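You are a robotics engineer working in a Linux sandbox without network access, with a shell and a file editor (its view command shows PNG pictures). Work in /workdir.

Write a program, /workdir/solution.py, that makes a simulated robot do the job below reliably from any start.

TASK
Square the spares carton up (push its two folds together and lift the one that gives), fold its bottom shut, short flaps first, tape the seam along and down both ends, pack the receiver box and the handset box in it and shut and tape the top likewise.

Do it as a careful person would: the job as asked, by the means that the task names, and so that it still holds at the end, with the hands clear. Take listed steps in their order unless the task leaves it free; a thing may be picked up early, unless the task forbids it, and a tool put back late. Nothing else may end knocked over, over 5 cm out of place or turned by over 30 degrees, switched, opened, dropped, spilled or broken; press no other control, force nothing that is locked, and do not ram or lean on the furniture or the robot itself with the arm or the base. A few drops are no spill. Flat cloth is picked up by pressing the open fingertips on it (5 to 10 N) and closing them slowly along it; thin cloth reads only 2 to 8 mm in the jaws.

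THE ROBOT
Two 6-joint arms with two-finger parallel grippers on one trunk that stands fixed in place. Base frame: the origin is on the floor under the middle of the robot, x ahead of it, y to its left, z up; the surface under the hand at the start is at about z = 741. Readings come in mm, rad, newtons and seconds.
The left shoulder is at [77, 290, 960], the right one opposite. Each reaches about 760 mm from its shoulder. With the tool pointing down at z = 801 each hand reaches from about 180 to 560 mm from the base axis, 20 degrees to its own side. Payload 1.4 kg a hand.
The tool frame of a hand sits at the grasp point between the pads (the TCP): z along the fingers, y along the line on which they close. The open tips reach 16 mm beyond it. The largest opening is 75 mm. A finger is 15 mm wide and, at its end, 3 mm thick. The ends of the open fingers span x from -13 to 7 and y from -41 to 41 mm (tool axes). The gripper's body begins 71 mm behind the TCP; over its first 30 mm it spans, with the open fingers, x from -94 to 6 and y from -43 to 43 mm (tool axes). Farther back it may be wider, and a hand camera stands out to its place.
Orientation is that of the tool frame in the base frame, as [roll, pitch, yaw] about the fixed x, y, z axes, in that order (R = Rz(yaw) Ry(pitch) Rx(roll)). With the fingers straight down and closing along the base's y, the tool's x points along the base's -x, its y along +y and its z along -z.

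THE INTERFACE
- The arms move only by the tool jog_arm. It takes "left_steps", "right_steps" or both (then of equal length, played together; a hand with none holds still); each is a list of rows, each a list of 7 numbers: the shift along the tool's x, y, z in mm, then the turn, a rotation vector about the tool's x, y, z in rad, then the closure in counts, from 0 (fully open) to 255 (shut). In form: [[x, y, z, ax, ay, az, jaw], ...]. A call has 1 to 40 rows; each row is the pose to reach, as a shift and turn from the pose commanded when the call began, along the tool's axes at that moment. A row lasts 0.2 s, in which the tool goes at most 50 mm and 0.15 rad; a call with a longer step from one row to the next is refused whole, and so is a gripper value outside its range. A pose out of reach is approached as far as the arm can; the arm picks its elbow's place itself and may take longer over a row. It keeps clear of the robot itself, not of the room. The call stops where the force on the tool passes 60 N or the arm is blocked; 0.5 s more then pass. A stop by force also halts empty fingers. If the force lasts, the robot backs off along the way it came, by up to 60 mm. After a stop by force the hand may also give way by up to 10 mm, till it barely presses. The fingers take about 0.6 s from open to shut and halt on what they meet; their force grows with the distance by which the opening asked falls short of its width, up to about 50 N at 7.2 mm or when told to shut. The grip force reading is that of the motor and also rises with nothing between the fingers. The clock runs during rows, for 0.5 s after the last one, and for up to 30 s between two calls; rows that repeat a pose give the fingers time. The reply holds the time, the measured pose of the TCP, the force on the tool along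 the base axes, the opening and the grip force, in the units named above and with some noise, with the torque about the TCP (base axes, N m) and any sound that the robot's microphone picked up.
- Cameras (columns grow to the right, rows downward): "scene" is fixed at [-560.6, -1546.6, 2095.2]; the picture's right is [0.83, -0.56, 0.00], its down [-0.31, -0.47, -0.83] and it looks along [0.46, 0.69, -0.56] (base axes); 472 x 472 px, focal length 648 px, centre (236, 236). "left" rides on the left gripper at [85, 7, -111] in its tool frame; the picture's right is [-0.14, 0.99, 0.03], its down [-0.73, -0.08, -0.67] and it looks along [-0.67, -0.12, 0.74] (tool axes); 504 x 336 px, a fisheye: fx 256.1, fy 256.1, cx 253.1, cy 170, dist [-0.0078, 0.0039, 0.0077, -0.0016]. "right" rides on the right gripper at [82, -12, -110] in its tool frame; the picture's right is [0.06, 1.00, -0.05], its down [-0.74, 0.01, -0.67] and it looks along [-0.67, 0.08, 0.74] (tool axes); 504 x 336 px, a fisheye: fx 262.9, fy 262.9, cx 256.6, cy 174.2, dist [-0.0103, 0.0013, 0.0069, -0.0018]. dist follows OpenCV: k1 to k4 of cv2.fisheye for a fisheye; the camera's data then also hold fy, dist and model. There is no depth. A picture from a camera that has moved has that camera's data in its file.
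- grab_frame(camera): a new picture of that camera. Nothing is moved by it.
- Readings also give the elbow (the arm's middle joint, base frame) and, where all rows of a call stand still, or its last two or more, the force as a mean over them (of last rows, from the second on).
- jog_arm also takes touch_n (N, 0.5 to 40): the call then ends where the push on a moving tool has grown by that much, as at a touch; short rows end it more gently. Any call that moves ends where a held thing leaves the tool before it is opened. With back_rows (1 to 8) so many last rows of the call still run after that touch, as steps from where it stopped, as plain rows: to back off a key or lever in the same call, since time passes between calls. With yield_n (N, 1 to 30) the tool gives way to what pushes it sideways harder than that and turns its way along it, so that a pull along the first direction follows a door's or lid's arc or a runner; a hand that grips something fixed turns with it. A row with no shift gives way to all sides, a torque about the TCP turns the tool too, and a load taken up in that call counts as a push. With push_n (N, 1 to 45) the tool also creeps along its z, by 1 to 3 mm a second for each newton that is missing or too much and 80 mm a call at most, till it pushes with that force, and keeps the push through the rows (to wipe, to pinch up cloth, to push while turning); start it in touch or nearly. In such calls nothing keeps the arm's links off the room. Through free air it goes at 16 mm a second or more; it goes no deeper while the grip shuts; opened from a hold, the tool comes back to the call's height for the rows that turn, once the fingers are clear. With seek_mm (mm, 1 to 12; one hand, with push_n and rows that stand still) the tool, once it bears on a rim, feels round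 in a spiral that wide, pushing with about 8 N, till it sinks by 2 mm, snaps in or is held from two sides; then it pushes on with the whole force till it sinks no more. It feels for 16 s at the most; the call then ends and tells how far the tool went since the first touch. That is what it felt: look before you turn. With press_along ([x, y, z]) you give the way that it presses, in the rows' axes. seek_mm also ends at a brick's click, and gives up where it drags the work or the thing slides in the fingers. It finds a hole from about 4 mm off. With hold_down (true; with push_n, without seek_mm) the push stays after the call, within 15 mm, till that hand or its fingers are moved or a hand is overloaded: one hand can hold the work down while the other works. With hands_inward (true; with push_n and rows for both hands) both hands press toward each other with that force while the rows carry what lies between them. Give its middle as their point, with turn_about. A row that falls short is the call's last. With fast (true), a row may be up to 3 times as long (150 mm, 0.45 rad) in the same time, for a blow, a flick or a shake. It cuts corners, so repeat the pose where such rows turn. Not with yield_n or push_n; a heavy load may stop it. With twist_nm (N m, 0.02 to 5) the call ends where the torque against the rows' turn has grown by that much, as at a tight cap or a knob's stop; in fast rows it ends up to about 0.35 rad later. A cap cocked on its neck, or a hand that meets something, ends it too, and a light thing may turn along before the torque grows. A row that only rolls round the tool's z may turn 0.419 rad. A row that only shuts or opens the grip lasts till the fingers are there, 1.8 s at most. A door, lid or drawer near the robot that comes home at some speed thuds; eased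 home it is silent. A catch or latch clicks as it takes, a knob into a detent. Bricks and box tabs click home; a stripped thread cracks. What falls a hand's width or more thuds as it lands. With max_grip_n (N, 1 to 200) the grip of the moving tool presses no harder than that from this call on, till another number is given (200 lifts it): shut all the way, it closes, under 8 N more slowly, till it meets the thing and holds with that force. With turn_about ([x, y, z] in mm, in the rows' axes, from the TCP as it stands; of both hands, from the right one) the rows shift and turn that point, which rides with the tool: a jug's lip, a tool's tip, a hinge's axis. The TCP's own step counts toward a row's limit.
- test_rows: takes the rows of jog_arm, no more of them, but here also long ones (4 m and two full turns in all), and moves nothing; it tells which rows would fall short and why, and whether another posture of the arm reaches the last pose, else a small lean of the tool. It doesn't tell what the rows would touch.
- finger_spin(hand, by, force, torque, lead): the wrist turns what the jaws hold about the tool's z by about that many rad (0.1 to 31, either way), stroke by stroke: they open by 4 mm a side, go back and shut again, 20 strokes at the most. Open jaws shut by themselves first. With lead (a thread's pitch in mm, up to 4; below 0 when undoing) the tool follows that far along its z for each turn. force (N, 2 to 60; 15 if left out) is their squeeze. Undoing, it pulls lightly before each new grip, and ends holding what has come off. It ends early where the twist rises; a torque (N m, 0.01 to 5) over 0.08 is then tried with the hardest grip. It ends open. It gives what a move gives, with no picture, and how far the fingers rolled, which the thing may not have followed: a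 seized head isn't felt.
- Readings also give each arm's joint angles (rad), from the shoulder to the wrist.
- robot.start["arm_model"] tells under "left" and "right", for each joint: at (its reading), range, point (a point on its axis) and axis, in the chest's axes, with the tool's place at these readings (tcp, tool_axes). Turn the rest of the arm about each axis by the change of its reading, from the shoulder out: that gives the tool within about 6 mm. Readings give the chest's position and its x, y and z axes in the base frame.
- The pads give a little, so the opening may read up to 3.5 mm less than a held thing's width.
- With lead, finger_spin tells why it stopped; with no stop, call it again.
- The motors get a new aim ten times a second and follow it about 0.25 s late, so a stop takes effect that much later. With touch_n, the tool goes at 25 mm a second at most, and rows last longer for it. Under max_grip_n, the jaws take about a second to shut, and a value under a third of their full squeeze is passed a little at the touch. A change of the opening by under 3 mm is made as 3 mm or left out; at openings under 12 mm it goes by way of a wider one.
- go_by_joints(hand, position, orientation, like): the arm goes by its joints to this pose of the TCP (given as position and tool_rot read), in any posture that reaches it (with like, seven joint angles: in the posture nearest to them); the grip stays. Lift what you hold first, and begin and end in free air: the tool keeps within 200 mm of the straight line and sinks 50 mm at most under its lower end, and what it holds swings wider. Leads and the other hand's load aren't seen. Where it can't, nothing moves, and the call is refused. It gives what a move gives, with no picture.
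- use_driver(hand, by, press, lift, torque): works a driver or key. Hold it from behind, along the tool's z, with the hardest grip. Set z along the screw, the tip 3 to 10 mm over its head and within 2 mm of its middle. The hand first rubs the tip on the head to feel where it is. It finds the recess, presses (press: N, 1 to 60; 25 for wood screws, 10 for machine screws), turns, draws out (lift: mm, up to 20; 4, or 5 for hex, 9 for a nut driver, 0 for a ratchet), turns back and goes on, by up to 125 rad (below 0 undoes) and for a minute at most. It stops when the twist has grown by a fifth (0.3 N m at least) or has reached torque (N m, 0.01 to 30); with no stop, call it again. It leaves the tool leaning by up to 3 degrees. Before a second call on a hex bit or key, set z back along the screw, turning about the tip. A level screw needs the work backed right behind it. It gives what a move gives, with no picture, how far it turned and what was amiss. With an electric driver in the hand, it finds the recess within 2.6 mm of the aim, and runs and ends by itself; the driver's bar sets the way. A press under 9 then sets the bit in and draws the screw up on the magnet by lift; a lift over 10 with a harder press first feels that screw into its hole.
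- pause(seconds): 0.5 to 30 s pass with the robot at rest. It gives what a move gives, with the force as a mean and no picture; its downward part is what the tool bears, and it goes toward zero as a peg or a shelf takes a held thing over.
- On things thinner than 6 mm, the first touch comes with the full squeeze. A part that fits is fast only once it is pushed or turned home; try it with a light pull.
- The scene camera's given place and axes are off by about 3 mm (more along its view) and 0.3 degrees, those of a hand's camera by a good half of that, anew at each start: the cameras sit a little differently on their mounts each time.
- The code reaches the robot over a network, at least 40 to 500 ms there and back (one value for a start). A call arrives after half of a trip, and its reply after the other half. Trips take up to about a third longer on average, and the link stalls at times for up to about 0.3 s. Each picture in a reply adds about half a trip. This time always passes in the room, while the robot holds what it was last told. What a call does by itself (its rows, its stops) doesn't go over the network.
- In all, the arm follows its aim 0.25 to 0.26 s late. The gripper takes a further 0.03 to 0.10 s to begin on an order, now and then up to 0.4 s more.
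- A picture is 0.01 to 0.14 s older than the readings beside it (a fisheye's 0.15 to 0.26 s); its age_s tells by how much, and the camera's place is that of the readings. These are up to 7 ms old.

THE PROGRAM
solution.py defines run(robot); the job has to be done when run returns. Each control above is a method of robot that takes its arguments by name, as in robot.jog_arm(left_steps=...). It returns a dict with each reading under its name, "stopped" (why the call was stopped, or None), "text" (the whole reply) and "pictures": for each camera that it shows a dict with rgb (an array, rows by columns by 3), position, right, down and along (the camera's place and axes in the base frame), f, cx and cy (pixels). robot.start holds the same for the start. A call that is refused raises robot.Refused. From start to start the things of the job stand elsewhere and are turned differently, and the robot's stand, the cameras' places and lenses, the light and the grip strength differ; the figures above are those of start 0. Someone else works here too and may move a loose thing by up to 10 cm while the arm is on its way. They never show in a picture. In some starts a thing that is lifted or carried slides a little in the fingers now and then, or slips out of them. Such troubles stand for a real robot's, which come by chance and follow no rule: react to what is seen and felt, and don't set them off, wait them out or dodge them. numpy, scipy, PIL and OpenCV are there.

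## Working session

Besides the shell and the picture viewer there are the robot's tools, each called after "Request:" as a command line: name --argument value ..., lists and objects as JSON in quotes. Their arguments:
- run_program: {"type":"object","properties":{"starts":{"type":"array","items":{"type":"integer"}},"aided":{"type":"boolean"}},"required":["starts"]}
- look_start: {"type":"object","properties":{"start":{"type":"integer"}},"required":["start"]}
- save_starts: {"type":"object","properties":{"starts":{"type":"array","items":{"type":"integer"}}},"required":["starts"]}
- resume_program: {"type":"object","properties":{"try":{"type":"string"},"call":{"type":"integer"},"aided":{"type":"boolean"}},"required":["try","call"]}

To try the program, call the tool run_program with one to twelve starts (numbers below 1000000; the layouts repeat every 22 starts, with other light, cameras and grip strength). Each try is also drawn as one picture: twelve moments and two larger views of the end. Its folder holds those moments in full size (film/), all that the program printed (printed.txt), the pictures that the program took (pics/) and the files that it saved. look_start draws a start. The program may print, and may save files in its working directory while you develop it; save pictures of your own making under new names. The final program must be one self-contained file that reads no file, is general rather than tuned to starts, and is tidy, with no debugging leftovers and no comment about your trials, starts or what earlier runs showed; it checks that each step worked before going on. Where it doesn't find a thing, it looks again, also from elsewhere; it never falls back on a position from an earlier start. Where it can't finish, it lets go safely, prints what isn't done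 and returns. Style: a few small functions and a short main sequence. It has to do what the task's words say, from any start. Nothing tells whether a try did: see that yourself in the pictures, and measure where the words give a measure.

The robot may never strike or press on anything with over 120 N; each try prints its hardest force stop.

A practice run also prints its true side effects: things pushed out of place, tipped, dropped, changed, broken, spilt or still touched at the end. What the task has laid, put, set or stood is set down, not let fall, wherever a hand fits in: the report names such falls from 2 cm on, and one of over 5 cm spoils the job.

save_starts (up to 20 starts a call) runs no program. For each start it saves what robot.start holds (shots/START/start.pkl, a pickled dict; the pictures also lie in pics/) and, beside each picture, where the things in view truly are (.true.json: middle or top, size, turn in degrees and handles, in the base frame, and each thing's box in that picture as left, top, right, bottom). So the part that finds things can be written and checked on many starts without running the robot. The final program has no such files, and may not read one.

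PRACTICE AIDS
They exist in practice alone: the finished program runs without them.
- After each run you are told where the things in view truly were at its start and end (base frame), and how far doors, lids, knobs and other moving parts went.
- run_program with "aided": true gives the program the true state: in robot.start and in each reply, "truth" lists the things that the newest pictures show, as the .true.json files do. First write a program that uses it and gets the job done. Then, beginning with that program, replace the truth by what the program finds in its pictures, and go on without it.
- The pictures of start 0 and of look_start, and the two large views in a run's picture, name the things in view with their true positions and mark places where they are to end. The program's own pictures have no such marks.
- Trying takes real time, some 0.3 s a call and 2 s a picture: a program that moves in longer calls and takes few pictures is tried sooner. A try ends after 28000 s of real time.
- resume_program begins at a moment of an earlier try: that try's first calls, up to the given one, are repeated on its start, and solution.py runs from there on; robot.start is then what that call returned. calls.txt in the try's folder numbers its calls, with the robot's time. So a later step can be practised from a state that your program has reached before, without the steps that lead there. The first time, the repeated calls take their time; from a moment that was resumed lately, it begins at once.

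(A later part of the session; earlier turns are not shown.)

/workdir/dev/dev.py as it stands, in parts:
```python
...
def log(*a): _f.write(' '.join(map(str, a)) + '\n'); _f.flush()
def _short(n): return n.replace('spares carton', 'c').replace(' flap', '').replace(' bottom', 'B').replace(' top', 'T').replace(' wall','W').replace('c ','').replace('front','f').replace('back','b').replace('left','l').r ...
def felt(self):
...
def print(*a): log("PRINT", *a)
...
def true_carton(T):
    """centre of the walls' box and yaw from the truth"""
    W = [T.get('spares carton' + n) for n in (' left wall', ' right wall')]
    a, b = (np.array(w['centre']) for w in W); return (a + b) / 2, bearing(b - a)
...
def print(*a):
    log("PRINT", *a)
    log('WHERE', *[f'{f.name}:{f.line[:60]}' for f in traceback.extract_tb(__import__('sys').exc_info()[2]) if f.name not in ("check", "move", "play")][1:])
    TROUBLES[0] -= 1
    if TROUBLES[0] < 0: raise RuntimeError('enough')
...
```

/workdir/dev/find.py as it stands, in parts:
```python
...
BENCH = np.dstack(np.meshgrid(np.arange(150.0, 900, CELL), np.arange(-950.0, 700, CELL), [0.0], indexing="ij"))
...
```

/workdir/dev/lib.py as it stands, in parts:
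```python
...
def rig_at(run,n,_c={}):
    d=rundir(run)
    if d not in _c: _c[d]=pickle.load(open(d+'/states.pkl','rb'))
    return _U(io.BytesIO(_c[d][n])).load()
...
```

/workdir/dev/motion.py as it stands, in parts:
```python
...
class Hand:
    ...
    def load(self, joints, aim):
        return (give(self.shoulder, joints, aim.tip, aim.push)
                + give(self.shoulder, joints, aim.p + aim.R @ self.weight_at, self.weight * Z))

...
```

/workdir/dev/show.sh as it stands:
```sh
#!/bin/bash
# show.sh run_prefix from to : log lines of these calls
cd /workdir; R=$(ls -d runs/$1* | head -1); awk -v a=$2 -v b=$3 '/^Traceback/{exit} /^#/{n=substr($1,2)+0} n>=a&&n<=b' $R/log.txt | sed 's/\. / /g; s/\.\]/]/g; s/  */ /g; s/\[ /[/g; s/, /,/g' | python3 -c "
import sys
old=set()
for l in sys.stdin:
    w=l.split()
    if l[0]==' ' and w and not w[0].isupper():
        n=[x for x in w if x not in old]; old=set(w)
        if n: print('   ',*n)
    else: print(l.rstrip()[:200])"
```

```bash
cd /workdir && cat dev/ALL22; cat > dev/t24.py <<'E'
from lib import *
for d in sorted(glob.glob('/workdir/runs/09[01]_*')+glob.glob('/workdir/runs/089_*')):
    r=d.split('/')[-1]; s=int(r.split('start')[1])
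    try: rig=rig_at(r,70)
    except Exception as e: print(r,e); continue
    if not hasattr(rig,'top'): continue
    print(r, 'L',s%22, [int(BENCH[np.argmax(rig.top[:,int((y+950)/5)]>0),0,0]) for y in (-600,-400,-200,-100,0,100,200,400)], round(rig.table))
E
cd dev; python3 t24.py
```

```text
079_start0 089_start1 079_start2 084_start3 089_start4 082_start5 089_start6 084_start7 089_start8 084_start9 089_start10 084_start11 089_start12 082_start13 082_start14 089_start15 089_start38 084_start17 082_start18 089_start19 089_start20 089_start21 089_start25
089_start1 L 1 [360, 340, 285, 285, 300, 290, 280, 260] 748
089_start10 L 10 [260, 265, 270, 270, 275, 275, 280, 280] 737
089_start12 L 12 [150, 155, 290, 175, 150, 190, 265, 150] 729
089_start15 L 15 [290, 285, 280, 275, 270, 270, 265, 260] 731
089_start19 L 19 [335, 315, 300, 290, 280, 270, 265, 245] 742
089_start20 L 20 [325, 310, 290, 280, 270, 255, 245, 225] 744
089_start21 L 21 [205, 215, 220, 225, 230, 230, 235, 245] 742
089_start25 L 3 [195, 300, 345, 380, 395, 410, 420, 150] 742
089_start38 L 16 [250, 215, 225, 230, 225, 220, 215, 200] 746
089_start4 L 4 [215, 215, 210, 205, 205, 210, 215, 215] 736
089_start6 L 6 [340, 320, 330, 375, 385, 390, 400, 415] 733
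089_start8 L 8 [275, 280, 285, 285, 285, 290, 290, 295] 734
090_start10 L 10 [265, 270, 270, 275, 275, 280, 280, 285] 736
090_start21 L 21 [210, 215, 225, 230, 230, 235, 240, 245] 742
090_start25 L 3 [315, 345, 370, 385, 400, 410, 425, 150] 742
090_start44 L 0 [265, 245, 225, 215, 205, 195, 185, 165] 741
090_start46 L 2 [285, 275, 265, 260, 250, 245, 240, 230] 735
090_start49 L 5 [305, 320, 335, 340, 350, 355, 365, 380] 736
090_start51 L 7 [260, 270, 275, 280, 285, 290, 290, 300] 738
090_start53 L 9 [345, 325, 300, 285, 275, 265, 250, 230] 742
090_start55 L 11 [340, 330, 320, 315, 310, 305, 300, 290] 738
090_start57 L 13 [150, 165, 190, 205, 220, 230, 245, 150] 743
090_start58 L 14 [280, 290, 300, 305, 310, 315, 320, 330] 731
090_start61 L 17 [250, 260, 275, 280, 290, 295, 305, 320] 745
091_start21 L 21 [210, 215, 225, 230, 230, 235, 240, 245] 742
091_start25 L 3 [315, 345, 370, 385, 400, 410, 425, 150] 742
091_start47 L 3 [320, 345, 370, 385, 400, 415, 425, 150] 742
091_start50 L 6 [335, 350, 365, 375, 385, 390, 400, 415] 735
091_start60 L 16 [255, 245, 235, 230, 225, 220, 215, 205] 746
091_start64 L 20 [330, 310, 290, 280, 270, 260, 250, 230] 744
091_start67 L 1 [365, 345, 325, 315, 305, 295, 285, 265] 748
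091_start70 L 4 [215, 215, 215, 215, 220, 220, 220, 220] 736
091_start74 L 8 [270, 275, 280, 285, 285, 290, 290, 295] 734
091_start78 L 12 [320, 305, 290, 285, 280, 270, 265, 250] 729
091_start81 L 15 [295, 285, 280, 280, 275, 270, 270, 265] 732
091_start85 L 19 [335, 310, 290, 275, 265, 255, 240, 220] 741
```

```bash
cd /workdir && python3 -c "
import cv2,numpy as np,glob
a=[cv2.imread(f) for f in ['runs/091_start25/film/08_654s.png','runs/091_start50/film/07_406s.png']]
print([x.shape for x in a]); cv2.imwrite('v/a.png',np.hstack(a))"
```

```text
[(400, 640, 3), (400, 640, 3)]
```

View /workdir/v/a.png

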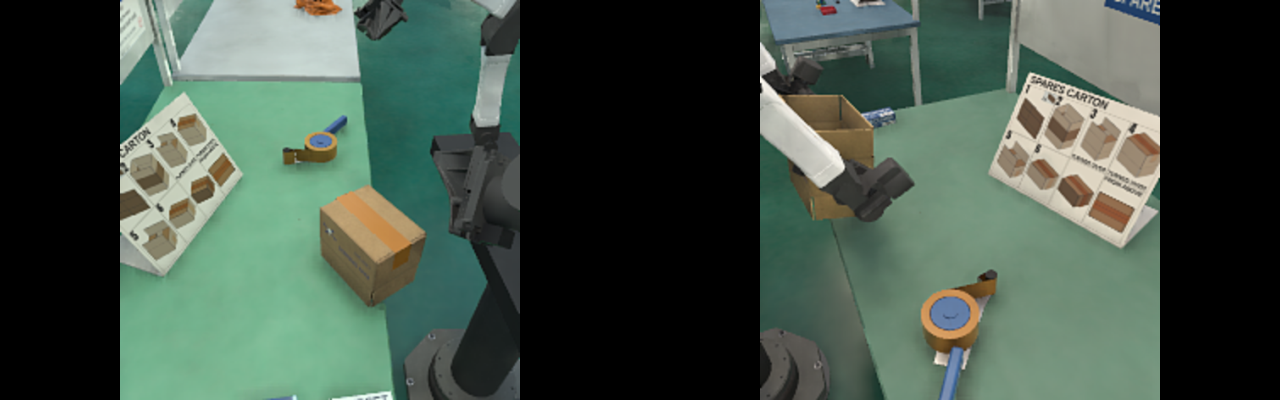

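```bash
cd /workdir; cat dev/dry.py dev/build.py; bash dev/show.sh 091_start47 232 338 | cut -c1-150
```

```text
"""dry.py [run call]: run solution.py on a fake robot to catch unreachable poses"""
import sys,pickle,glob,os,numpy as np
sys.path.insert(0,'/workdir/dev'); os.makedirs('/tmp/dry',exist_ok=True); os.chdir('/tmp/dry')
T={}; last=None
if len(sys.argv)<3:
    from cam import start,truth
    last=start(18); T=truth(18)
else:
  d=glob.glob(f'/workdir/runs/{sys.argv[1]}*')[0]; n=int(sys.argv[2])
  for k,name,r,p in pickle.load(open(d+'/rec.pkl','rb')):
    if k<=n:
        T.update({t['name']:t for t in r.get('truth',[])})
        if 'left_position' in r: last=r
for a in sys.argv[3:]: exec(a)
last=dict(last,truth=list(T.values()),text='',stopped=None)
last["pictures"]=__import__("cam").start(18)["pictures"]
class Fake:
    start=last; Refused=RuntimeError
    def __getattr__(s,n): return lambda **k:last
g={'__name__':'sol'}; exec(compile(open('/workdir/solution.py').read(),'/workdir/solution.py','exec'),g); g["calibrate"]=lambda *a:None; g["DRY"]=True; H=g['Hand']; H.joints_now=lambda s:s.joints(s.aim); H.anchor=lambda s:None; H.width=lambda s:s.aim.width if hasattr(s,'aim') else 75
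import traceback; from tapek import arm,dist,plate,POLE,GUN
TR=[]; _play=g['Rig'].play
def play(s,tracks,**options):
    who=[f'{f.name}:{f.line[:50]}' for f in traceback.extract_stack() if f.name not in('play','move','swing')][-1]
    for i in range(0,len(next(iter(tracks.values()))),2): TR.append((who,[tracks[h][::-1][i] if h in tracks else h.aim for h in s.hands],s.table,s.right.weight>3))
    _play(s,tracks,**options)
_e=H.eased; EZ={}
def eased(s,a,room=4):
    b=_e(s,a,room); d=np.degrees(np.linalg.norm(g['rotvec'](a.R.T@b.R)))
    if d>1: who=s.side+[f' {f.name}:{f.line[:50]}' for f in traceback.extract_stack() if f.name not in('eased','move','swing')][-1]; EZ[who]=max(EZ.get(who,0),round(d))
    return b
H.eased=eased; g['Rig'].play=play; g["run"](Fake())
W={}
for who,(a,b),t,gun in TR:
    A,B=arm('left',a.p,a.R,round(a.width,-1))[0],arm('right',b.p,b.R,round(b.width,-1))[0]
    if gun: B=np.vstack([B,b.p+(GUN+g['ROLLER']-g['GUN_GRIP'])@g['HAND_ON_GUN']@b.R.T])
    AB=np.vstack([A,B])
    W[who]=np.minimum(W.get(who,999),[dist(A,B),plate(AB),dist(AB,POLE),AB[:,2].min()-(t or 741)+22])
with open('/tmp/dry/warn.txt','w') as f:
    for k,v in W.items():
        if v.min()<10: print('NEAR arms/plate/pole/table+22',v.round(),k,file=f)
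    for k,v in EZ.items(): print('EASED',v,k,file=f)
#!/usr/bin/env python3
"""build.py main.py [try call]"""
import sys,pickle,base64,glob,os
os.chdir('/workdir/dev')
parts=[p for p in open('PARTS').read().split()]
src=''.join(open(p).read() for p in parts)+open('dev.py').read()
if len(sys.argv)>2:
    d=glob.glob(f'../runs/{sys.argv[2]}*')[0]; n=int(sys.argv[3])
    st=pickle.load(open(d+'/states.pkl','rb'))[n]
    src+=f'RESUME_N={n}\nRESUME={base64.b64encode(st)!r}\n'
else: src+='RESUME_N=0\nRESUME=None\n'
src+=open(sys.argv[1]).read()
compile(src,'solution.py','exec'); open('../solution.py','w').write(src)
#232 see_carton 607 L [431 208 1280] e [1 1 -4] w0 R [429 -174 1278] e [-1 0 2] w0
 SEEN carton [475.2 -100.7] -36.2 err [0.2 -4.2] -5.2 clarity 0.98
#235 shove 615 L [437 14 945] e [0 0 0] w75 R [514 -215 945] e [0 0 -2] w75
    lB=92 lW=92 rB=92 spa[437,-164,866]y-34t90 rec[689,314,762]y4t0 han[511,328,759]y-176t0 blu[488,-554,773]y49t0
#236 shove 622 L [459 108 945] e [-1 1 -2] w75 R [411 -128 945] e [-1 0 -2] w75
    bT=5 rB=91 spa[376,-74,866]y-57t90
#237 see_carton 630 L [431 208 1280] e [0 1 4] w0 R [429 -174 1278] e [-4 1 3] w0
    rW=92
 SEEN carton [437.3 -30.2] -59.1 err [2.3 3.3] -1.8 clarity 0.97
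#240 shove 639 L [369 83 945] e [0 1 1] w75 R [505 -143 945] e [0 -1 -3] w75
    bT=5 lW=92 blu[488,-554,773]y49t0
#241 shove 646 L [435 122 945] e [-1 2 -2] w75 R [435 -142 945] e [-1 -2 -5] w75
    bT=4 spa[366,-12,861]y-87t88
#242 see_carton 654 L [431 208 1280] e [0 1 0] w0 R [429 -174 1278] e [0 1 1] w0
 SEEN carton [441.1 -4.3] -88.8 err [3.6 2.2] -1.9 clarity 0.96
#245 see_carton 658 L [431 208 1280] e [0 1 0] w0 R [429 -174 1278] e [0 1 1] w0
 SEEN carton [440.2 -4.2] -89.0 err [2.7 2.3] -2.1 clarity 0.97
 SIZES [0]
#248 roll_over 662 L [385 179 1012] e [1 0 -1] w0 R [391 -189 1012] e [-1 1 0] w0
    bT=4 rT=-4 blu[488,-554,773]y49t0
#249 roll_over 665 L [386 129 882] e [-2 1 -1] w0 R [391 -139 882] e [-1 1 -1] w0
#250 roll_over 666 L [386 99 882] e [-1 3 -2] w0 f [0 -2 0] R [390 -109 882] e [-1 -2 -1] w0
    spa[366,-13,861]y-87t88
#251 roll_over 675 L [480 94 902] e [0 1 1] w0 f [0 -7 0] R [480 -114 902] e [2 -2 -1] w0 f [2 8 1]
    lB=91 spa[459,-16,920]y-86t172
#252 roll_over 677 L [513 94 867] e [0 1 4] w0 f [1 -7 0] R [513 -114 867] e [1 -2 2] w0 f [0 7 0]
    spa[497,-15,893]y-86t176
#253 roll_over 679 L [513 124 867] e [1 1 -3] w0 R [513 -144 867] e [0 0 0] w0
    spa[498,-17,890]y-88t180
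#254 roll_over 680 L [513 174 947] e [0 0 -2] w0 R [513 -194 947] e [0 0 1] w0
#255 see_carton 684 L [431 208 1280] e [-1 0 1] w0 R [429 -174 1278] e [-1 1 0] w0
 SEEN carton [465.1 -13 ] -90.1 err [-32.9 1.5] -1.8 clarity 0.97
 SIZES [1]
#258 see_carton 688 L [431 208 1280] e [-1 0 1] w0 R [429 -174 1278] e [-1 1 0] w0
 SEEN carton [464.8 -13.3] -89.8 err [-33.2 1.2] -1.5 clarity 0.97
 SIZES [0]
#261 roll_over 692 L [456 171 960] e [0 1 -1] w0 R [457 -197 960] e [-3 0 -2] w0
    bT=4 lB=91 lW=92 rW=92 blu[488,-554,773]y49t0
#262 roll_over 695 L [456 121 830] e [-2 1 0] w0 R [457 -147 830] e [-2 0 0] w0
#263 roll_over 696 L [457 91 830] e [-2 3 -1] w0 R [457 -117 830] e [-2 -2 -3] w0
    spa[499,-18,890]y-88t180
#264 roll_over 705 L [451 94 861] e [0 1 1] w0 f [0 -7 0] R [451 -114 861] e [4 -2 0] w0 f [-3 6 -1]
    spa[520,-11,827]y-85t99
#265 roll_over 707 L [475 94 837] e [-2 1 6] w0 f [1 -7 -1] R [475 -114 837] e [1 -2 6] w0 f [2 8 0]
    spa[533,-11,796]y-85t87
#266 roll_over 709 L [475 124 837] e [0 0 -3] w0 R [475 -144 837] e [-1 -1 1] w0
    spa[533,-8,797]y-82t90
#267 roll_over 711 L [475 174 917] e [0 1 0] w0 R [475 -194 917] e [-1 0 -2] w0
#268 see_carton 716 L [431 208 1280] e [-1 0 0] w0 R [429 -174 1278] e [-2 1 2] w0
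 SEEN carton [463.1 -13.6] -83.7 err [2.1 1.9] -1.6 clarity 0.96
 SIZES [0.9]
#271 see_carton 719 L [431 208 1280] e [-1 0 0] w0 R [429 -174 1278] e [-2 1 2] w0
 SEEN carton [462.9 -13.6] -84.1 err [1.9 1.9] -2.1 clarity 0.96
#274 see_carton 722 L [431 208 1280] e [-1 0 0] w0 R [429 -174 1278] e [-2 1 2] w0
 SEEN carton [463.6 -13.3] -84.2 err [2.6 2.2] -2.1 clarity 0.97
 SIZES [0 6.9 0.1]
#277 spread_short 733 L [456 56 956] e [0 0 0] w50 R [471 -83 956] e [0 0 -1] w50
    lW=92 rW=92
#278 spread_short 737 L [449 126 861] e [5 -3 6] w50 f [0 3 -5] R [478 -153 861] e [1 -7 0] w50 f [0 -2 -3]
    lT=-64 rT=-77 spa[533,-7,797]y-82t90 blu[488,-554,773]y49t0
#279 spread_short 739 L [452 96 956] e [-1 0 -2] w50 R [475 -123 956] e [-2 0 1] w50
    lT=-31 rT=-38
#280 see_carton 747 L [431 208 1280] e [0 1 0] w0 R [429 -174 1278] e [-1 0 4] w0
 SEEN carton [464.2 -14.3] -84.6 err [3.2 0.7] -2.5 clarity 0.97
 SIZES [-37.8 8.5 0.5]
#283 see_carton 754 L [431 208 1280] e [0 1 0] w0 R [429 -174 1278] e [-1 0 4] w0
 SEEN carton [464 -14.3] -84.4 err [3 0.7] -2.3 clarity 0.97
#288 carry 760 R [298 -351 1052] e [-1 -1 0] w0
    rW=92 blu[488,-554,773]y49t0
#289 take 766 L [590 308 863] e [-1 1 1] w75
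    lW=92
 SEEN receiver box [698.5 315.5] 2.5 err [9.5 1.5] -1.5 clarity 0.87
#291 take 768 L [641 313 866] e [-2 1 1] w75
#292 take 770 L [698 315 772] e [0 1 3] w75
#293 take 773 L [698 315 772] e [-1 1 -3] w53
    rec[689,315,762]y4t0
#294 carry 775 L [698 315 842] e [3 1 5] w53
    rec[692,316,842]y4t4
#295 put 777 L [500 210 842] e [5 -1 5] w53
    rec[482,204,847]y2t2
#296 put 779 L [500 210 770] e [4 0 6] w53
    rec[482,204,777]y2t2
#297 release 780 L [500 210 772] e [0 1 1] w75
    rec[482,204,762]y2t0
#298 release 784 L [392 210 863] e [-1 2 -1] w75
 SEEN receiver box [493.3 209.1] 0.5 err [11.3 5.1] -1.5 clarity 0.93
#300 take 787 L [433 209 908] e [0 1 0] w75
 SEEN receiver box [488.7 208.6] 0.3 err [6.7 4.6] -1.7 clarity 0.94
#302 take 789 L [473 208 885] e [-2 2 0] w75
#303 take 791 L [489 209 772] e [-1 1 0] w75
#304 take 794 L [489 209 772] e [1 1 1] w53
#305 lay_in 797 L [489 209 982] e [1 0 8] w53 f [0 0 -3]
    rec[484,203,977]y2t5
#306 see_carton 802 R [429 -174 1278] e [0 -1 -1] w0
 SEEN carton [465.4 -13.1] -84.5 err [4.4 1.9] -2.4 clarity 0.95
#308 lay_in 807 L [466 -23 982] e [1 -3 8] w53
    rec[477,-34,976]y-84t19
#309 lay_in 810 L [466 -23 842] e [0 -2 9] w53 f [0 0 -2]
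    rec[477,-32,836]y-83t7
#310 lay_in 812 L [423 -27 830] e [0 -2 6] w53
    spa[531,-13,801]y-84t92 rec[433,-39,819]y-83t10
#311 lay_in 813 L [423 -27 781] e [2 -5 12] w53 f [0 0 -3]
    bT=3 spa[533,-13,797]y-84t90 rec[436,-42,776]y-84t10
#312 lay_in 815 L [423 -27 781] e [2 -4 5] w62
    spa[532,-13,801]y-84t92 rec[435,-42,771]y-84t2
#313 lay_in 820 L [466 -23 982] e [-1 -1 3] w62
    spa[530,-10,797]y-83t90 rec[433,-41,770]y-82t0
#314 see_carton 828 L [431 208 1280] e [0 1 -1] w0 R [429 -174 1278] e [0 -1 -1] w0
 SEEN carton [461.6 -16 ] -85.3 err [3.1 0 ] -2.3 clarity 0.96
#319 see_carton 832 L [431 208 1280] e [0 1 -1] w0 R [429 -174 1278] e [0 -1 -1] w0
 SEEN carton [461.9 -15.6] -85.3 err [3.4 0.4] -2.4 clarity 0.97
#324 take 838 L [467 331 908] e [0 0 0] w75
    lW=92
 SEEN handset box [522.6 334.5] 2.5 err [11.6 6.5] -1.5 clarity 0.93
#326 take 840 L [507 334 885] e [-1 0 0] w75
#327 take 843 L [523 334 772] e [3 1 0] w75
    rW=92
#328 take 846 L [523 334 772] e [3 1 0] w50
#329 lay_in 849 L [523 334 982] e [1 1 8] w50 f [0 0 -2]
    han[513,329,973]y-175t6
#330 see_carton 851 R [429 -174 1278] e [0 -1 -1] w0
 SEEN carton [462.7 -13.6] -85.4 err [4.2 2.4] -2.5 clarity 0.95
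#332 lay_in 856 L [464 -24 982] e [2 -2 8] w50
    rW=92 han[471,-28,974]y95t19
#333 lay_in 859 L [464 -24 842] e [1 -1 7] w50
    han[472,-25,833]y96t6
#334 lay_in 861 L [507 -20 830] e [-5 -1 -2] w50
    spa[538,-9,796]y-83t82 rec[439,-39,783]y-83t8 han[511,-20,814]y97t16
#335 lay_in 862 L [507 -20 781] e [-11 -5 16] w50 f [4 0 -5]
    spa[537,-11,799]y-85t87 rec[438,-38,777]y-84t3 han[507,-24,782]y95t14
#336 lay_in 868 L [464 -24 982] e [1 -1 8] w50
    spa[539,-9,797]y-84t90 rec[442,-39,770]y-83t0 han[472,-25,975]y95t18
PRINT Trouble: the handset box does not go in.
WHERE pack:lay_in(rig,box,2 * before - 1) lay_in:raise Trouble(f"the {box.name} does not go in")
#338 let_go 869 L [465 -25 990] e [2 0 5] w50
    han[474,-25,980]y95t19
```

```bash
cd /workdir && for r in runs/091_start70 runs/091_start81 runs/091_start47 runs/090_start25; do echo "== $r"; awk '/^#/{c=$1" "$2} /^ +[a-z]/{ s=""; for(i=1;i<=NF;i++) if ($i ~ /^(bT|fT)=/) s=s" "$i; n=substr(c,2)+0; if (s!=o && n>125 && n<345) printf "%s:%s |", c, s; o=s}END{print ""}' $r/log.txt | cut -c1-1200; done
```

```text
== runs/091_start70
#131 roll_over: bT=2 |#132 roll_over: |#165 gives: bT=2 |#166 gives: bT=3 |#167 gives: bT=4 fT=-2 |#169 fold_long_fl: |#182 gives: fT=2 |#184 fold_long_fl: |#235 shove: bT=7 |#236 see_carton: |#242 roll_over: bT=7 |#245 roll_over: bT=5 |#249 see_carton: |#255 roll_over: bT=5 |#262 see_carton: |#271 spread_short: bT=5 |#292 lay_in: bT=4 |#320 see_carton: |#328 fold_short_f: bT=4 |
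== runs/091_start81
#189 roll_over: bT=8 |#190 roll_over: |#221 fold_long_fl: bT=4 |#223 gives: bT=5 |#224 gives: bT=7 fT=-3 |#225 gives: bT=7 fT=-4 |#227 fold_long_fl: bT=5 |#228 fold_long_fl: |#238 gives: fT=2 |#239 gives: fT=3 |#240 gives: fT=5 |#242 fold_long_fl: |#293 shove: bT=6 |#295 see_carton: |#298 shove: bT=6 |#300 see_carton: |#303 shove: bT=6 |#305 see_carton: |#311 roll_over: bT=6 |#314 roll_over: bT=5 |#318 see_carton: |#324 roll_over: bT=5 |#331 see_carton: |#340 spread_short: bT=5 |#343 see_carton: |
== runs/091_start47
#179 fold_long_fl: fT=3 |#183 gives: fT=4 |#185 fold_long_fl: |#236 shove: bT=5 |#237 see_carton: |#240 shove: bT=5 |#241 shove: bT=4 |#242 see_carton: |#248 roll_over: bT=4 |#255 see_carton: |#261 roll_over: bT=4 |#311 lay_in: bT=3 |
== runs/090_start25
#132 roll_over: fT=5 |#133 roll_over: |#143 fold_short_f: bT=5 fT=-2 |#145 overfold: bT=6 fT=-3 |#148 overfold: bT=5 fT=-2 |#155 overfold: bT=8 fT=-5 |#157 overfold: bT=6 fT=-4 |#158 overfold: bT=6 fT=-3 |#160 overfold: bT=5 |#162 overfold: bT=3 |#164 overfold: bT=4 |#165 overfold: bT=7 fT=-4 |#167 overfold: bT=6 fT=-3 |#170 overfold: bT=2 |#173 overfold: bT=3 |#174 fold_short_f: bT=2 |#175 fold_short_f: |#234 fold_short_f: bT=5 fT=-3 |#236 overfold: bT=12 fT=-10 |#238 overfold: bT=5 fT=-2 |#239 overfold: bT=4 fT=-2 |#240 overfold: bT=2 |#246 overfold: |#262 gives: fT=2 |#263 gives: fT=4 |#264 gives: |#265 fold_long_fl: bT=3 |#266 fold_long_fl: fT=4 |#267 fold_long_fl: |#275 fold_long_fl: fT=3 |#277 gives: fT=4 |#281 fold_long_fl: |
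```

```bash
cd /workdir && cat > dev/t25.py <<'E'
"""true top long-flap angles (max-in) at the start of packing, and as seen"""
from lib import *
for d in sorted(glob.glob('/workdir/runs/0[89][0189]_*')):
    try: rec=pickle.load(open(d+'/rec.pkl','rb'))
    except Exception: continue
    L=open(d+'/log.txt').read().split('\n')
    if '== shutting and taping the top' not in L: continue
    i=L.index('== shutting and taping the top'); n=int(L[i+1].split()[0][1:]); sz=[l for l in L[i:i+6] if 'SIZES' in l][:1]
    T={}
    for k,name,r,p in rec:
        if k<=n+2: T.update({t['name']:t['now'] for t in r.get('truth',[]) if 'now' in t})
    print(d.split('/')[-1], {k.replace('spares carton ','').replace(' flap',''):round(v,1) for k,v in T.items() if 'top' in k or 'left wall' in k}.values(), sz)
print([k for k in T if 'top' in k or 'left wall' in k])
E
cd dev; python3 t25.py | sed 's/dict_values//'
```

```text
089_start1 ([0.5, 88.2, -0.7, -38.5, -33.2]) ['   SIZES [-37.3   9.    0.2]']
089_start12 ([90.5, -0.2, -37.1, 0.3, -33.7]) ['   SIZES [-37.4   8.5  -1.8]']
089_start15 ([87.2, -37.4, -0.2, 0.1, -38.4]) ['   SIZES [-39.    6.7   0.7]']
089_start19 ([87.2, -31.6, 0.1, 0.4, -36.7]) ['   SIZES [-36.7   7.4  -0.5]']
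089_start20 ([88.0, -37.9, -0.9, 0.5, -38.8]) ['   SIZES [-39.9   6.5  -0. ]']
089_start38 ([91.2, -34.9, -1.4, -0.1, -33.3]) ['   SIZES [-36.1   9.4   0.3]']
089_start4 ([0.6, 88.3, 0.2, -36.9, -35.3]) ['   SIZES [-38.4   9.9  -0.5]']
089_start6 ([87.6, -33.8, -0.6, 0.6, -36.5]) ['   SIZES [-37.7   8.1  -0.1]']
089_start8 ([92.1, -0.2, -1.5, -34.0, -36.3]) ['   SIZES [-36.7   7.9  -0.5]']
090_start10 ([87.3, -35.8, -1.4, -1.5, -32.7]) ['   SIZES [-37.7   7.6  -1.1]']
090_start21 ([87.3, -40.1, -0.2, -0.5, -32.5]) ['   SIZES [-37.1   8.7  -1.5]']
090_start44 ([90.1, -32.0, -0.2, -0.3, -36.8]) ['   SIZES [-35.9   8.   -0. ]']
090_start46 ([-0.2, -1.3, -34.5, 87.4, -36.9]) ['   SIZES [-36.9   9.   -0.8]']
090_start49 ([87.5, -0.8, -42.2, -1.5, -36.2]) ['   SIZES [-40.    8.9  -2.2]']
090_start51 ([-0.9, 87.3, -0.5, -37.7, -36.1]) ['   SIZES [-37.4   9.4  -0.2]']
090_start53 ([87.2, -34.9, -1.5, -0.1, -35.4]) ['   SIZES [-36.2   7.8  -0.6]']
090_start55 ([87.4, -34.7, -1.5, -35.1, -1.5]) ['   SIZES [-36.1   6.4  -1.4]']
090_start57 ([88.3, -38.0, -1.5, 0.0, -38.5]) ['   SIZES [-39.6   8.6  -2.2]']
090_start58 ([-1.4, 89.4, -36.3, -1.5, -38.8]) ['   SIZES [-39.2   9.8  -1.4]']
090_start61 ([-0.1, 87.3, -0.1, -37.6, -35.2]) ['   SIZES [-38.4   8.9  -1.1]']
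091_start47 ([91.5, 2.1, -1.4, -30.9, -37.6]) ['   SIZES [-36.7   3.3  -1.7]']
091_start60 ([87.3, -35.5, -1.2, -1.3, -38.4]) ['   SIZES [-38.3   8.2  -2.1]']
091_start64 ([87.2, -0.3, -0.8, -37.7, -35.2]) ['   SIZES [-38.    9.4  -1.4]']
091_start67 ([-34.7, -0.0, -0.5, 87.2, -35.0]) ['   SIZES [-36.4   9.7  -0.4]']
091_start70 ([91.9, -32.3, -1.2, 3.8, -38.8]) ['   SIZES [-37.    9.7  -0.5]']
091_start74 ([87.2, -1.1, -34.2, -0.9, -36.0]) ['   SIZES [-36.7   4.   -2.1]']
091_start78 ([-0.0, 89.8, -1.5, -38.3, -34.6]) ['   SIZES [-37.5   6.8  -2.7]']
091_start81 ([91.5, -34.6, -1.0, 3.9, -38.5]) ['   SIZES [-37.   9.  -1.]']
091_start85 ([87.2, -36.2, -0.1, -0.0, -38.3]) ['   SIZES [-39.2   6.8  -0.3]']
['spares carton left wall', 'spares carton left top flap', 'spares carton front top flap', 'spares carton back top flap', 'spares carton right top flap']
```

```bash
cd /workdir && bash dev/show.sh 091_start70 226 246 | cut -c1-150; echo =====;  bash dev/show.sh 091_start81 284 312 | cut -c1-150; echo ====; bash dev/show.sh 091_start85 226 240 | cut -c1-150; python3 - <<'E'
import pickle
for r,a,b in (('091_start70',126,250),('091_start85',126,250)):
    o=None
    for k,name,rr,p in pickle.load(open(f'/workdir/runs/{r}/rec.pkl','rb')):
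        for t in rr.get('truth',[]):
            if t['name']=='spares carton back top flap' and a<=k<=b and round(t['now'])!=o: print(k,t['now'],end='; '); o=round(t['now'])
    print()
E
```

```text
#226 see_carton 600 L [440 197 1275] e [0 -1 -2] w0 R [441 -185 1276] e [-1 0 3] w0
    rB=92 spa[435,-158,857]y-36t90 rec[421,352,753]y-180t0 han[416,435,750]y-180t0
    rB=92 spa[435,-158,857]y-36t90
 SEEN carton [477 -98.9] -35.6 err [1 -2.9] -0.9 clarity 0.97
 SIZES [89.6 82.9 89.7]
== packing the boxes
#231 see_carton 608 L [440 197 1275] e [0 -1 -2] w0 R [441 -185 1276] e [-1 0 3] w0
 SEEN carton [476.2 -98.9] -35.9 err [0.2 -2.9] -1.3 clarity 0.97
#234 shove 616 L [437 15 939] e [0 0 -2] w73 R [515 -213 939] e [0 1 1] w73
    lW=92 blu[478,-546,765]y48t0
#235 shove 624 L [505 89 939] e [0 0 3] w73 R [365 -109 939] e [0 0 -2] w73
    bT=7 spa[342,-32,857]y-84t90
#236 see_carton 633 L [440 197 1275] e [1 0 -3] w0 R [441 -185 1276] e [0 -1 0] w0
    rW=92
 SEEN carton [416 -21.6] -84.2 err [2 -0.1] -0.4 clarity 0.97
#239 see_carton 637 L [440 197 1275] e [1 0 -3] w0 R [441 -185 1276] e [0 -1 0] w0
 SEEN carton [415.1 -22.3] -84.4 err [1.1 -0.8] -0.6 clarity 0.96
 SIZES [0]
#242 roll_over 641 L [346 156 1006] e [0 -1 1] w0 R [381 -211 1006] e [-3 0 -1] w0
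    bT=7 blu[478,-546,765]y48t0
#243 roll_over 643 L [350 106 876] e [0 3 -1] w0 f [2 -4 0] R [376 -161 876] e [-3 2 -2] w0
#244 roll_over 645 L [353 76 876] e [1 1 -1] w0 R [373 -131 876] e [0 -2 -2] w0
    spa[343,-32,858]y-84t90
#245 roll_over 654 L [479 94 896] e [2 1 -2] w0 f [0 -7 0] R [480 -114 896] e [1 0 -3] w0 f [-1 6 0]
    bT=5 rB=91 spa[464,-10,913]y-89t176
#246 roll_over 656 L [513 94 861] e [0 1 5] w0 f [1 -7 0] R [513 -114 861] e [3 0 4] w0 f [-1 6 -1]
    spa[503,-10,889]y-89t171
=====
#284 see_carton 736 L [441 186 1281] e [0 0 -1] w0 R [443 -196 1278] e [0 0 -2] w0
    lB=92 rB=94 spa[432,-161,857]y-37t90 rec[425,350,754]y180t0 han[419,433,751]y180t0
    rB=94
 SEEN carton [477.3 -104 ] -35.3 err [1.3 0 ] 1.1 clarity 0.97
 SIZES [89.5 84.4 87.7]
== packing the boxes
#289 see_carton 744 L [441 186 1281] e [0 0 -1] w0 R [443 -196 1278] e [0 0 -2] w0
 SEEN carton [477.7 -104.6] -35.8 err [1.7 -0.6] 0.7 clarity 0.97
#292 shove 752 L [438 10 935] e [1 0 1] w75 R [517 -219 935] e [1 0 0] w75
    lW=92 blu[469,-544,764]y47t0
#293 shove 761 L [505 89 922] e [-2 0 -4] w75 R [365 -109 922] e [-1 -5 -2] w75
    bT=6 rB=93 spa[331,-61,857]y-77t90
#294 shove 762 L [505 89 935] e [-1 0 -2] w75 R [365 -109 935] e [2 -3 0] w75
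#295 see_carton 771 L [441 186 1281] e [1 1 -2] w0 R [443 -196 1278] e [2 0 -2] w0
    rW=92
 SEEN carton [403.7 -44.2] -76.6 err [3.2 -0.7] 0.7 clarity 0.97
#298 shove 780 L [449 68 935] e [1 0 -3] w73 R [359 -156 935] e [0 -1 0] w75
    bT=6 lW=92 blu[469,-544,764]y47t0
#299 shove 786 L [505 89 935] e [0 0 -2] w73 R [365 -109 935] e [0 -1 0] w75
    spa[332,-37,857]y-82t90
#300 see_carton 794 L [441 186 1281] e [-1 0 -1] w0 R [443 -196 1278] e [2 -1 -2] w0
 SEEN carton [406.5 -25.6] -81.4 err [3 -0.6] 0.4 clarity 0.97
#303 shove 803 L [461 82 935] e [1 0 -1] w75 R [352 -134 935] e [0 -1 0] w75
    bT=6
#304 shove 809 L [505 89 935] e [0 0 -2] w75 R [365 -109 935] e [1 -2 -1] w75
    spa[335,-36,857]y-82t90
#305 see_carton 818 L [441 186 1281] e [1 0 -2] w0 R [443 -196 1278] e [2 -1 -1] w0
 SEEN carton [409.1 -23.1] -80.8 err [3.1 -0.1] 0.7 clarity 0.97
#308 see_carton 822 L [441 186 1281] e [1 0 -2] w0 R [443 -196 1278] e [2 -1 -1] w0
 SEEN carton [408.3 -23.6] -81.0 err [2.3 -0.6] 0.5 clarity 0.97
 SIZES [0]
#311 roll_over 827 L [328 150 1002] e [0 -1 0] w0 f [-3 4 0] R [386 -213 1002] e [-1 -1 -1] w0
    bT=6 blu[469,-544,764]y47t0
#312 roll_over 829 L [336 101 872] e [-2 0 -1] w0 R [378 -164 872] e [-1 -1 -2] w0
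====
#226 see_carton 645 L [446 187 1278] e [0 1 -1] w0 R [447 -198 1280] e [1 -1 2] w0
    lB=91 rB=92 rW=87 spa[421,-147,862]y-37t90 rec[424,353,758]y0t0 han[435,434,755]y180t0
    rB=92 spa[421,-147,862]y-37t90
 SEEN carton [470.4 -93.7] -37.2 err [2.9 -2.2] -0.1 clarity 0.97
 SIZES [89.7 88.1 89 ]
== packing the boxes
#231 see_carton 654 L [446 187 1278] e [0 1 -1] w0 R [447 -198 1280] e [1 -1 2] w0
 SEEN carton [471.6 -93.1] -36.7 err [4.1 -1.6] 0.4 clarity 0.97
#234 shove 662 L [434 22 944] e [0 0 -2] w75 R [509 -208 944] e [1 -1 0] w75
    lW=87 blu[468,-549,770]y46t0
#235 shove 671 L [505 89 944] e [1 0 -1] w75 R [365 -109 944] e [0 0 1] w75
    spa[357,-14,862]y-87t90
#236 see_carton 680 L [446 187 1278] e [0 0 0] w0 R [447 -198 1280] e [1 -2 -1] w0
 SEEN carton [431.5 -15.8] -87.2 err [3 -1.8] 0.2 clarity 0.97
#239 see_carton 684 L [446 187 1278] e [0 0 0] w0 R [447 -198 1280] e [1 -2 -1] w0
 SEEN carton [430.7 -17 ] -87.0 err [2.2 -3 ] 0.5 clarity 0.96
 SIZES [0]
127 -1.0; 131 2.4; 132 1.3; 142 1.8; 162 1.4; 163 1.5; 166 2.9; 167 3.5; 169 1.5; 178 0.9; 180 0.4; 203 1.4; 211 0.5; 214 0.6; 217 1.6; 219 1.2; 235 6.8; 245 5.1; 
127 0.3; 131 1.1; 142 0.4; 144 0.9; 203 1.5; 205 1.4; 210 0.5; 235 0.8; 
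```

```bash
cd /workdir && bash dev/show.sh 090_start25 137 176 | cut -c1-130; bash dev/show.sh 090_start25 229 250 | cut -c1-130; cat > dev/t26.py <<'E'
from lib import *
for r,n in (('091_start70',235),('091_start81',293),('091_start81',304),('091_start85',235),('091_start47',236),('091_start25',241)):
    rig=rig_at(r,n); print(r,[(round(np.degrees(np.arccos(-h.aim.R[2,2]))), round(h.aim.R[2,0],2)) for h in rig.hands])
E
cd dev; python3 t26.py
```

```text
#138 see_carton 314 L [430 207 1279] e [-1 0 1] w0 R [429 -175 1276] e [0 0 -2] w0
 SEEN carton [478.8 -14.3] -81.0 err [0.8 -1.3] -2.8 clarity 0.84
 SIZES [1.2 9 -2 ]
#141 fold_short_f 326 L [452 153 1039] e [0 -2 -3] w56 R [505 -181 1039] e [1 -1 -1] w56
    lW=81 rW=81 spa[406,-17,866]y-78t90 rec[675,316,762]y2t0 han[503,320,759]y-177t0 blu[491,-547,773]y50t0
#142 fold_short_f 327 L [454 143 953] e [-1 0 -1] w56 R [504 -171 953] e [-5 -1 -1] w56
#143 fold_short_f 335 L [472 31 913] e [-2 19 22] w56 f [4 -7 -14] R [486 -60 913] e [9 -16 27] w56 f [-1 5 -13]
    bB=-5 bT=5 fB=-7 fT=-2 lB=62 lW=84 rB=57 rW=84 spa[411,-27,866]y-77t90
#144 overfold 338 R [489 -75 907] e [5 -2 34] w56 f [0 3 -13]
    lB=63 rB=58
#145 overfold 342 L [469 50 873] e [-5 2 64] w56 f [4 3 -21]
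    bT=6 fB=-8 fT=-3 lB=66 spa[412,-27,866]y-77t90
#146 overfold 343 L [469 50 873] e [-6 3 63] w56 f [4 3 -21]
#147 overfold 347 L [471 35 913] e [-2 14 17] w56 f [3 -5 -7]
    lB=67 rB=59
#148 overfold 348 R [489 -76 913] e [5 -1 26] w56 f [0 2 -7]
    bT=5 fT=-2
#149 overfold 351 L [469 47 907] e [2 5 25] w56 f [5 -7 -14]
#150 overfold 357 R [489 -78 873] e [10 -28 48] w56 f [0 1 -15]
    lB=68 rB=62 blu[491,-547,773]y50t0
#151 overfold 358 R [489 -78 873] e [10 -29 47] w56 f [0 1 -15]
#152 overfold 363 R [487 -64 913] e [10 -35 8] w56 f [-1 8 -4]
    lB=69 lW=85 rW=85 spa[412,-28,866]y-77t90
#153 overfold 364 L [469 47 913] e [1 4 17] w56 f [3 -5 -6]
#154 overfold 366 R [489 -75 907] e [8 -26 16] w56 f [-1 8 -11]
#155 overfold 373 L [469 50 873] e [-2 2 60] w56 f [4 3 -20]
    bT=8 fT=-5 lB=70 spa[415,-27,865]y-77t90
#156 overfold 374 L [469 50 873] e [-1 2 60] w56 f [3 3 -20]
    spa[416,-27,865]y-77t90
#157 overfold 378 L [471 35 913] e [0 14 15] w56 f [2 -5 -6]
    bB=-4 bT=6 fT=-4 lB=71 spa[413,-27,866]y-77t90
#158 overfold 379 R [489 -76 913] e [8 -22 12] w56 f [0 8 -5]
    bB=-3 fB=-6 fT=-3 lW=86 rB=61 rW=86 spa[412,-28,866]y-78t90
#159 overfold 382 L [469 47 907] e [4 4 24] w56 f [3 -5 -12]
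#160 overfold 388 R [489 -78 873] e [9 -32 46] w56 f [0 2 -15]
    bT=5 lB=72 rB=62 spa[411,-28,866]y-78t90
#161 overfold 389 R [489 -78 873] e [9 -32 45] w56 f [0 2 -15]
#162 overfold 394 R [487 -64 913] e [7 -35 8] w56 f [-1 8 -4]
    bB=-2 bT=3 fB=-5 lB=73 spa[408,-29,866]y-78t90
#163 overfold 395 L [469 47 913] e [3 -2 18] w56 f [1 -2 -4]
#164 overfold 398 R [489 -75 907] e [7 -26 17] w56 f [0 8 -11]
    bT=4 spa[410,-28,866]y-78t90
#165 overfold 404 L [469 50 873] e [1 -5 59] w56 f [2 4 -19]
    bT=7 fT=-4 lB=74 spa[413,-28,866]y-78t90
#166 overfold 405 L [469 50 873] e [2 -4 59] w56 f [2 4 -19]
#167 overfold 409 L [471 35 913] e [3 7 15] w56 f [1 -3 -5]
    bT=6 fT=-3 lB=75 spa[412,-28,866]y-78t90
#168 overfold 410 R [489 -76 913] e [8 -26 11] w56 f [0 8 -5]
    rB=55
#169 overfold 413 L [469 47 907] e [11 3 23] w56 f [1 -3 -11]
#170 overfold 419 R [489 -78 873] e [6 -32 46] w56 f [1 2 -15]
    bT=2 lB=76 rB=62 spa[408,-29,866]y-78t90
#171 overfold 420 R [489 -78 873] e [6 -32 46] w56 f [1 2 -15]
#172 overfold 425 R [487 -64 913] e [6 -41 6] w56 f [-1 9 -4]
    lB=78 lW=87 rB=58 rW=87 spa[407,-28,866]y-79t90
#173 overfold 426 L [469 47 913] e [3 -1 14] w56 f [1 -1 -4]
    bT=3 spa[407,-29,866]y-79t90
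#174 fold_short_f 428 L [469 47 953] e [-1 2 1] w56 R [487 -64 953] e [1 -12 0] w56
    bT=2 lB=60 rB=40 spa[404,-17,873]y-78t89
#175 fold_short_f 430 L [459 108 1039] e [-1 2 0] w56 R [498 -137 1039] e [-3 1 0] w56
    lB=45 lW=86 rB=35 rW=86 spa[411,-31,866]y-77t90
PRINT Trouble: the short flaps stick.
WHERE fold_three_flaps:fold_short_flaps(rig,top) fold_short_flaps:check(not to_do,"the short flaps stick")
#229 see_carton 529 L [430 207 1279] e [-1 0 -1] w0 R [429 -175 1276] e [1 -1 1] w0
    lB=45 lW=86 rB=35 rW=86 spa[410,-31,866]y-77t90 rec[675,316,762]y2t0 han[503,320,759]y-177t0
 SEEN carton [483.2 -20.2] -79.3 err [1.7 -0.7] -2.0 clarity 0.97
 SIZES [47.7 6.4 -3.6]
#232 fold_short_f 539 L [452 146 1039] e [-1 -1 -1] w56 R [515 -186 1039] e [-3 0 -1] w56
    blu[491,-547,773]y50t0
#233 fold_short_f 541 L [454 136 953] e [-1 0 0] w56 R [513 -176 953] e [-2 1 -2] w56
#234 fold_short_f 549 L [475 25 913] e [-8 8 15] w56 f [3 -4 -11] R [492 -65 913] e [-3 3 18] w56 f [1 1 -9]
    bT=5 fT=-3 lB=77 lW=87 rB=75 rW=87 spa[414,-31,866]y-78t90
#235 overfold 552 R [495 -81 907] e [3 -7 18] w56 f [0 2 -10]
    lB=78 rB=76 spa[415,-31,866]y-78t90
#236 overfold 556 L [471 43 873] e [-8 -10 53] w56 f [5 4 -18]
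    bT=12 fB=-3 fT=-10 lB=82 rB=78 spa[423,-29,865]y-78t90
#237 overfold 557 L [471 43 873] e [-8 -10 52] w56 f [4 4 -18]
    lB=83
#238 overfold 561 L [474 29 913] e [-4 1 9] w56 f [2 -1 -3]
    bT=5 fT=-2 lB=84 rB=83 spa[414,-31,866]y-78t90
#239 overfold 562 R [495 -81 913] e [-2 2 13] w56 f [0 0 -3]
    bT=4 rB=80
#240 overfold 565 L [472 41 907] e [5 -1 16] w56 f [1 -1 -9]
    bT=2 lB=85 spa[411,-31,866]y-78t90
#241 overfold 571 R [495 -84 873] e [-4 -5 -2] w56 f [1 -2 -2]
    lB=98 rB=155 spa[411,-32,866]y-78t90
#242 overfold 580 R [495 -84 873] e [-3 -6 -3] w56 f [1 -2 -2]
    rB=156
#243 overfold 583 R [495 -84 873] e [-3 -6 -3] w56 f [1 -2 -2]
#244 overfold 587 R [493 -69 913] e [-1 0 2] w56
    lB=99 rB=95
#245 overfold 589 L [472 41 913] e [4 -2 9] w56
    lB=85 rB=94
#246 overfold 591 R [495 -81 907] e [-5 0 -7] w56 f [1 -2 -3]
    rB=121
#247 overfold 597 L [471 43 873] e [-3 6 -2] w56 f [0 2 -2]
    lB=149
#248 overfold 606 L [471 43 873] e [-3 8 -2] w56 f [0 2 -2]
    lB=150
#249 overfold 609 L [471 43 873] e [-3 8 -2] w56 f [0 2 -2]
#250 overfold 613 L [474 29 913] e [0 0 -3] w56
    lB=100 spa[411,-33,866]y-78t90
091_start70 [(14, np.float64(-0.17)), (35, np.float64(-0.57))]
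091_start81 [(12, np.float64(-0.17)), (35, np.float64(-0.57))]
091_start81 [(13, np.float64(-0.17)), (35, np.float64(-0.57))]
091_start85 [(13, np.float64(-0.17)), (35, np.float64(-0.57))]
091_start47 [(34, np.float64(-0.55)), (35, np.float64(-0.57))]
091_start25 [(35, np.float64(-0.57)), (20, np.float64(-0.34))]
```

```bash
cd /workdir && for r in runs/090_* runs/091_*; do echo -n "$(basename $r) "; awk '/^#/{if ($2=="roll_over") f=1} /SEEN carton/{if(f){s=$0; sub(/.*carton/,"",s); sub(/err.*/,"",s); printf "%s |", s}; f=0}END{print ""}' $r/log.txt; done; bash dev/show.sh 090_start25 344 363 | cut -c1-130
```

```text
090_start10  [464.2 -13.9] -88.1  | [465.9 -14.6] -89.4  | [467.1 -12.5] -87.0  |
090_start21  [469.7  -8.2] -90.7  | [470.1 -10.7] -90.8  | [469.4 -10.6] -89.6  |
090_start25  [480.1 -16.2] -79.9  | [513.5   1.5] -74.3  | [557.4  -8.3] -88.1  |
090_start44  [467.8 -14.6] -87.3  | [466.7 -13.3] -88.1  | [466.6 -12.8] -87.9  |
090_start46  [472.6 -14.2] -93.6  | [466.  -12.2] -88.5  | [465.8 -10.4] -88.4  |
090_start49  [491.  -17.1] -83.6  | [475.8 -11.6] -89.0  | [470.9  -9.2] -89.2  |
090_start51  [469. -12.] -88.9  | [467.1 -13. ] -89.7  | [466.4 -10. ] -87.4  |
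090_start53  [466.8 -11.1] -89.5  | [468.  -12.1] -90.4  | [466.5 -11.5] -89.8  |
090_start55  [469.1 -14. ] -88.0  | [471.6 -14.9] -88.6  | [470.8 -13. ] -87.1  |
090_start57  [473.3 -15.3] -83.6  | [469.4 -13.4] -88.7  | [469.9 -13.5] -87.8  |
090_start58  [471.4 -10.3] -91.0  | [472.2  -7.7] -88.9  | [472.2  -6.7] -90.3  |
090_start61  [472.6 -11. ] -89.3  | [470.5 -14.7] -89.0  | [472.2 -11.2] -89.3  |
091_start21  [467.4  -9.8] -90.8  |
091_start25  [447.3 -23.1] -78.8  |
091_start47  [466.6 -20.7] -83.8  | [465.1 -13. ] -90.1  | [463.1 -13.6] -83.7  |
091_start50  [460. -10.] -90.0  |
091_start60  [448.   -9.5] -93.3  | [465.8 -13.9] -90.4  | [467.6 -12.2] -87.7  |
091_start64  [452.  -10.2] -88.5  | [470.1 -12.2] -89.7  | [470.3 -10. ] -90.0  |
091_start67  [468.1 -10.7] -90.7  | [469.2 -10.4] -90.3  | [469.4  -9.9] -89.6  |
091_start70  [459.8 -16.5] -86.8  | [468.2  -4.9] -91.9  | [466.3 -13.5] -89.4  |
091_start74  [469.6 -11. ] -89.8  | [469.3 -13. ] -89.7  | [469.9 -11. ] -89.9  |
091_start78  [459.2 -11.2] -85.2  | [458.5  -6.9] -92.5  | [468.6  -8.9] -91.5  |
091_start81  [384.3 -12.3] -89.4  | [472.3  -8.1] -89.4  | [432.2  -8.7] -90.3  |
091_start85  [461.9 -12. ] -89.5  | [467.1 -14.7] -89.3  | [462.5 -11.9] -88.8  |
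#344 roll_over 914 L [384 180 1012] e [0 -1 -2] w0 R [379 -188 1012] e [-1 2 0] w0
    lB=92 lW=91 rB=94 rW=91 spa[361,-11,861]y-89t88 rec[675,316,762]y2t0 han[503,320,759]y-177t0 blu[489,-551,773]y50t0
#345 roll_over 917 L [384 130 882] e [-2 -2 0] w0 f [-1 3 0] R [380 -138 882] e [-1 2 -1] w0 f [-2 -3 0]
#346 roll_over 918 L [383 100 882] e [-2 2 0] w0 R [380 -108 882] e [0 -3 -1] w0 f [2 3 1]
    spa[362,-12,861]y-88t88
#347 roll_over 927 L [480 94 900] e [1 3 20] w0 f [0 -8 -4] R [480 -114 900] e [-1 0 13] w0 f [0 6 -3]
    bT=8 lB=91 spa[455,-13,926]y-87t139
#348 roll_over 930 L [513 94 867] e [6 3 21] w0 f [-1 -7 -4] R [513 -114 867] e [1 0 16] w0 f [0 6 -2]
    bT=7 spa[505,-12,920]y-87t155
#349 roll_over 932 L [513 124 867] e [0 0 -1] w0 R [513 -144 867] e [-2 1 0] w0
    rB=93 spa[545,11,890]y-73t180
#350 roll_over 933 L [513 174 947] e [1 0 -4] w0 f [-2 1 0] R [513 -194 947] e [-2 0 0] w0 f [4 1 0]
#351 see_carton 938 L [430 207 1279] e [-1 0 2] w0 R [429 -175 1276] e [1 2 3] w0
 SEEN carton [513.5 1.5] -74.3 err [-31.5 -11 ] -1.4 clarity 0.97
 SIZES [1]
#354 see_carton 941 L [430 207 1279] e [-1 0 2] w0 R [429 -175 1276] e [1 2 3] w0
 SEEN carton [513.5 1.4] -74.2 err [-31.5 -11.1] -1.4 clarity 0.96
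 SIZES [0]
#357 roll_over 946 L [456 176 960] e [-1 -1 0] w0 R [556 -178 960] e [-2 0 1] w0
    lB=91 lW=91 rB=93 rW=91 blu[489,-551,773]y50t0
#358 roll_over 948 L [469 128 830] e [0 0 0] w0 R [542 -130 830] e [1 1 2] w0
#359 roll_over 950 L [478 99 830] e [0 3 1] w0 R [534 -101 830] e [2 -1 2] w0 f [-3 -1 0]
    spa[546,9,890]y-73t180
#360 roll_over 959 L [448 95 860] e [-4 3 10] w0 f [2 -9 -2] R [449 -113 860] e [3 -1 3] w0 f [0 6 0]
    rB=92 spa[515,-10,897]y-86t148 blu[489,-551,773]y50t0
#361 roll_over 961 L [475 94 837] e [-3 5 26] w0 f [3 -10 -5] R [475 -114 837] e [1 1 12] w0 f [-2 5 -3]
    spa[545,-8,885]y-86t137
#362 roll_over 963 L [475 124 837] e [-1 0 -1] w0 R [475 -144 837] e [0 2 1] w0
    spa[629,-2,797]y-86t90
#363 roll_over 965 L [475 174 917] e [1 2 -1] w0 R [475 -194 917] e [0 2 0] w0
```

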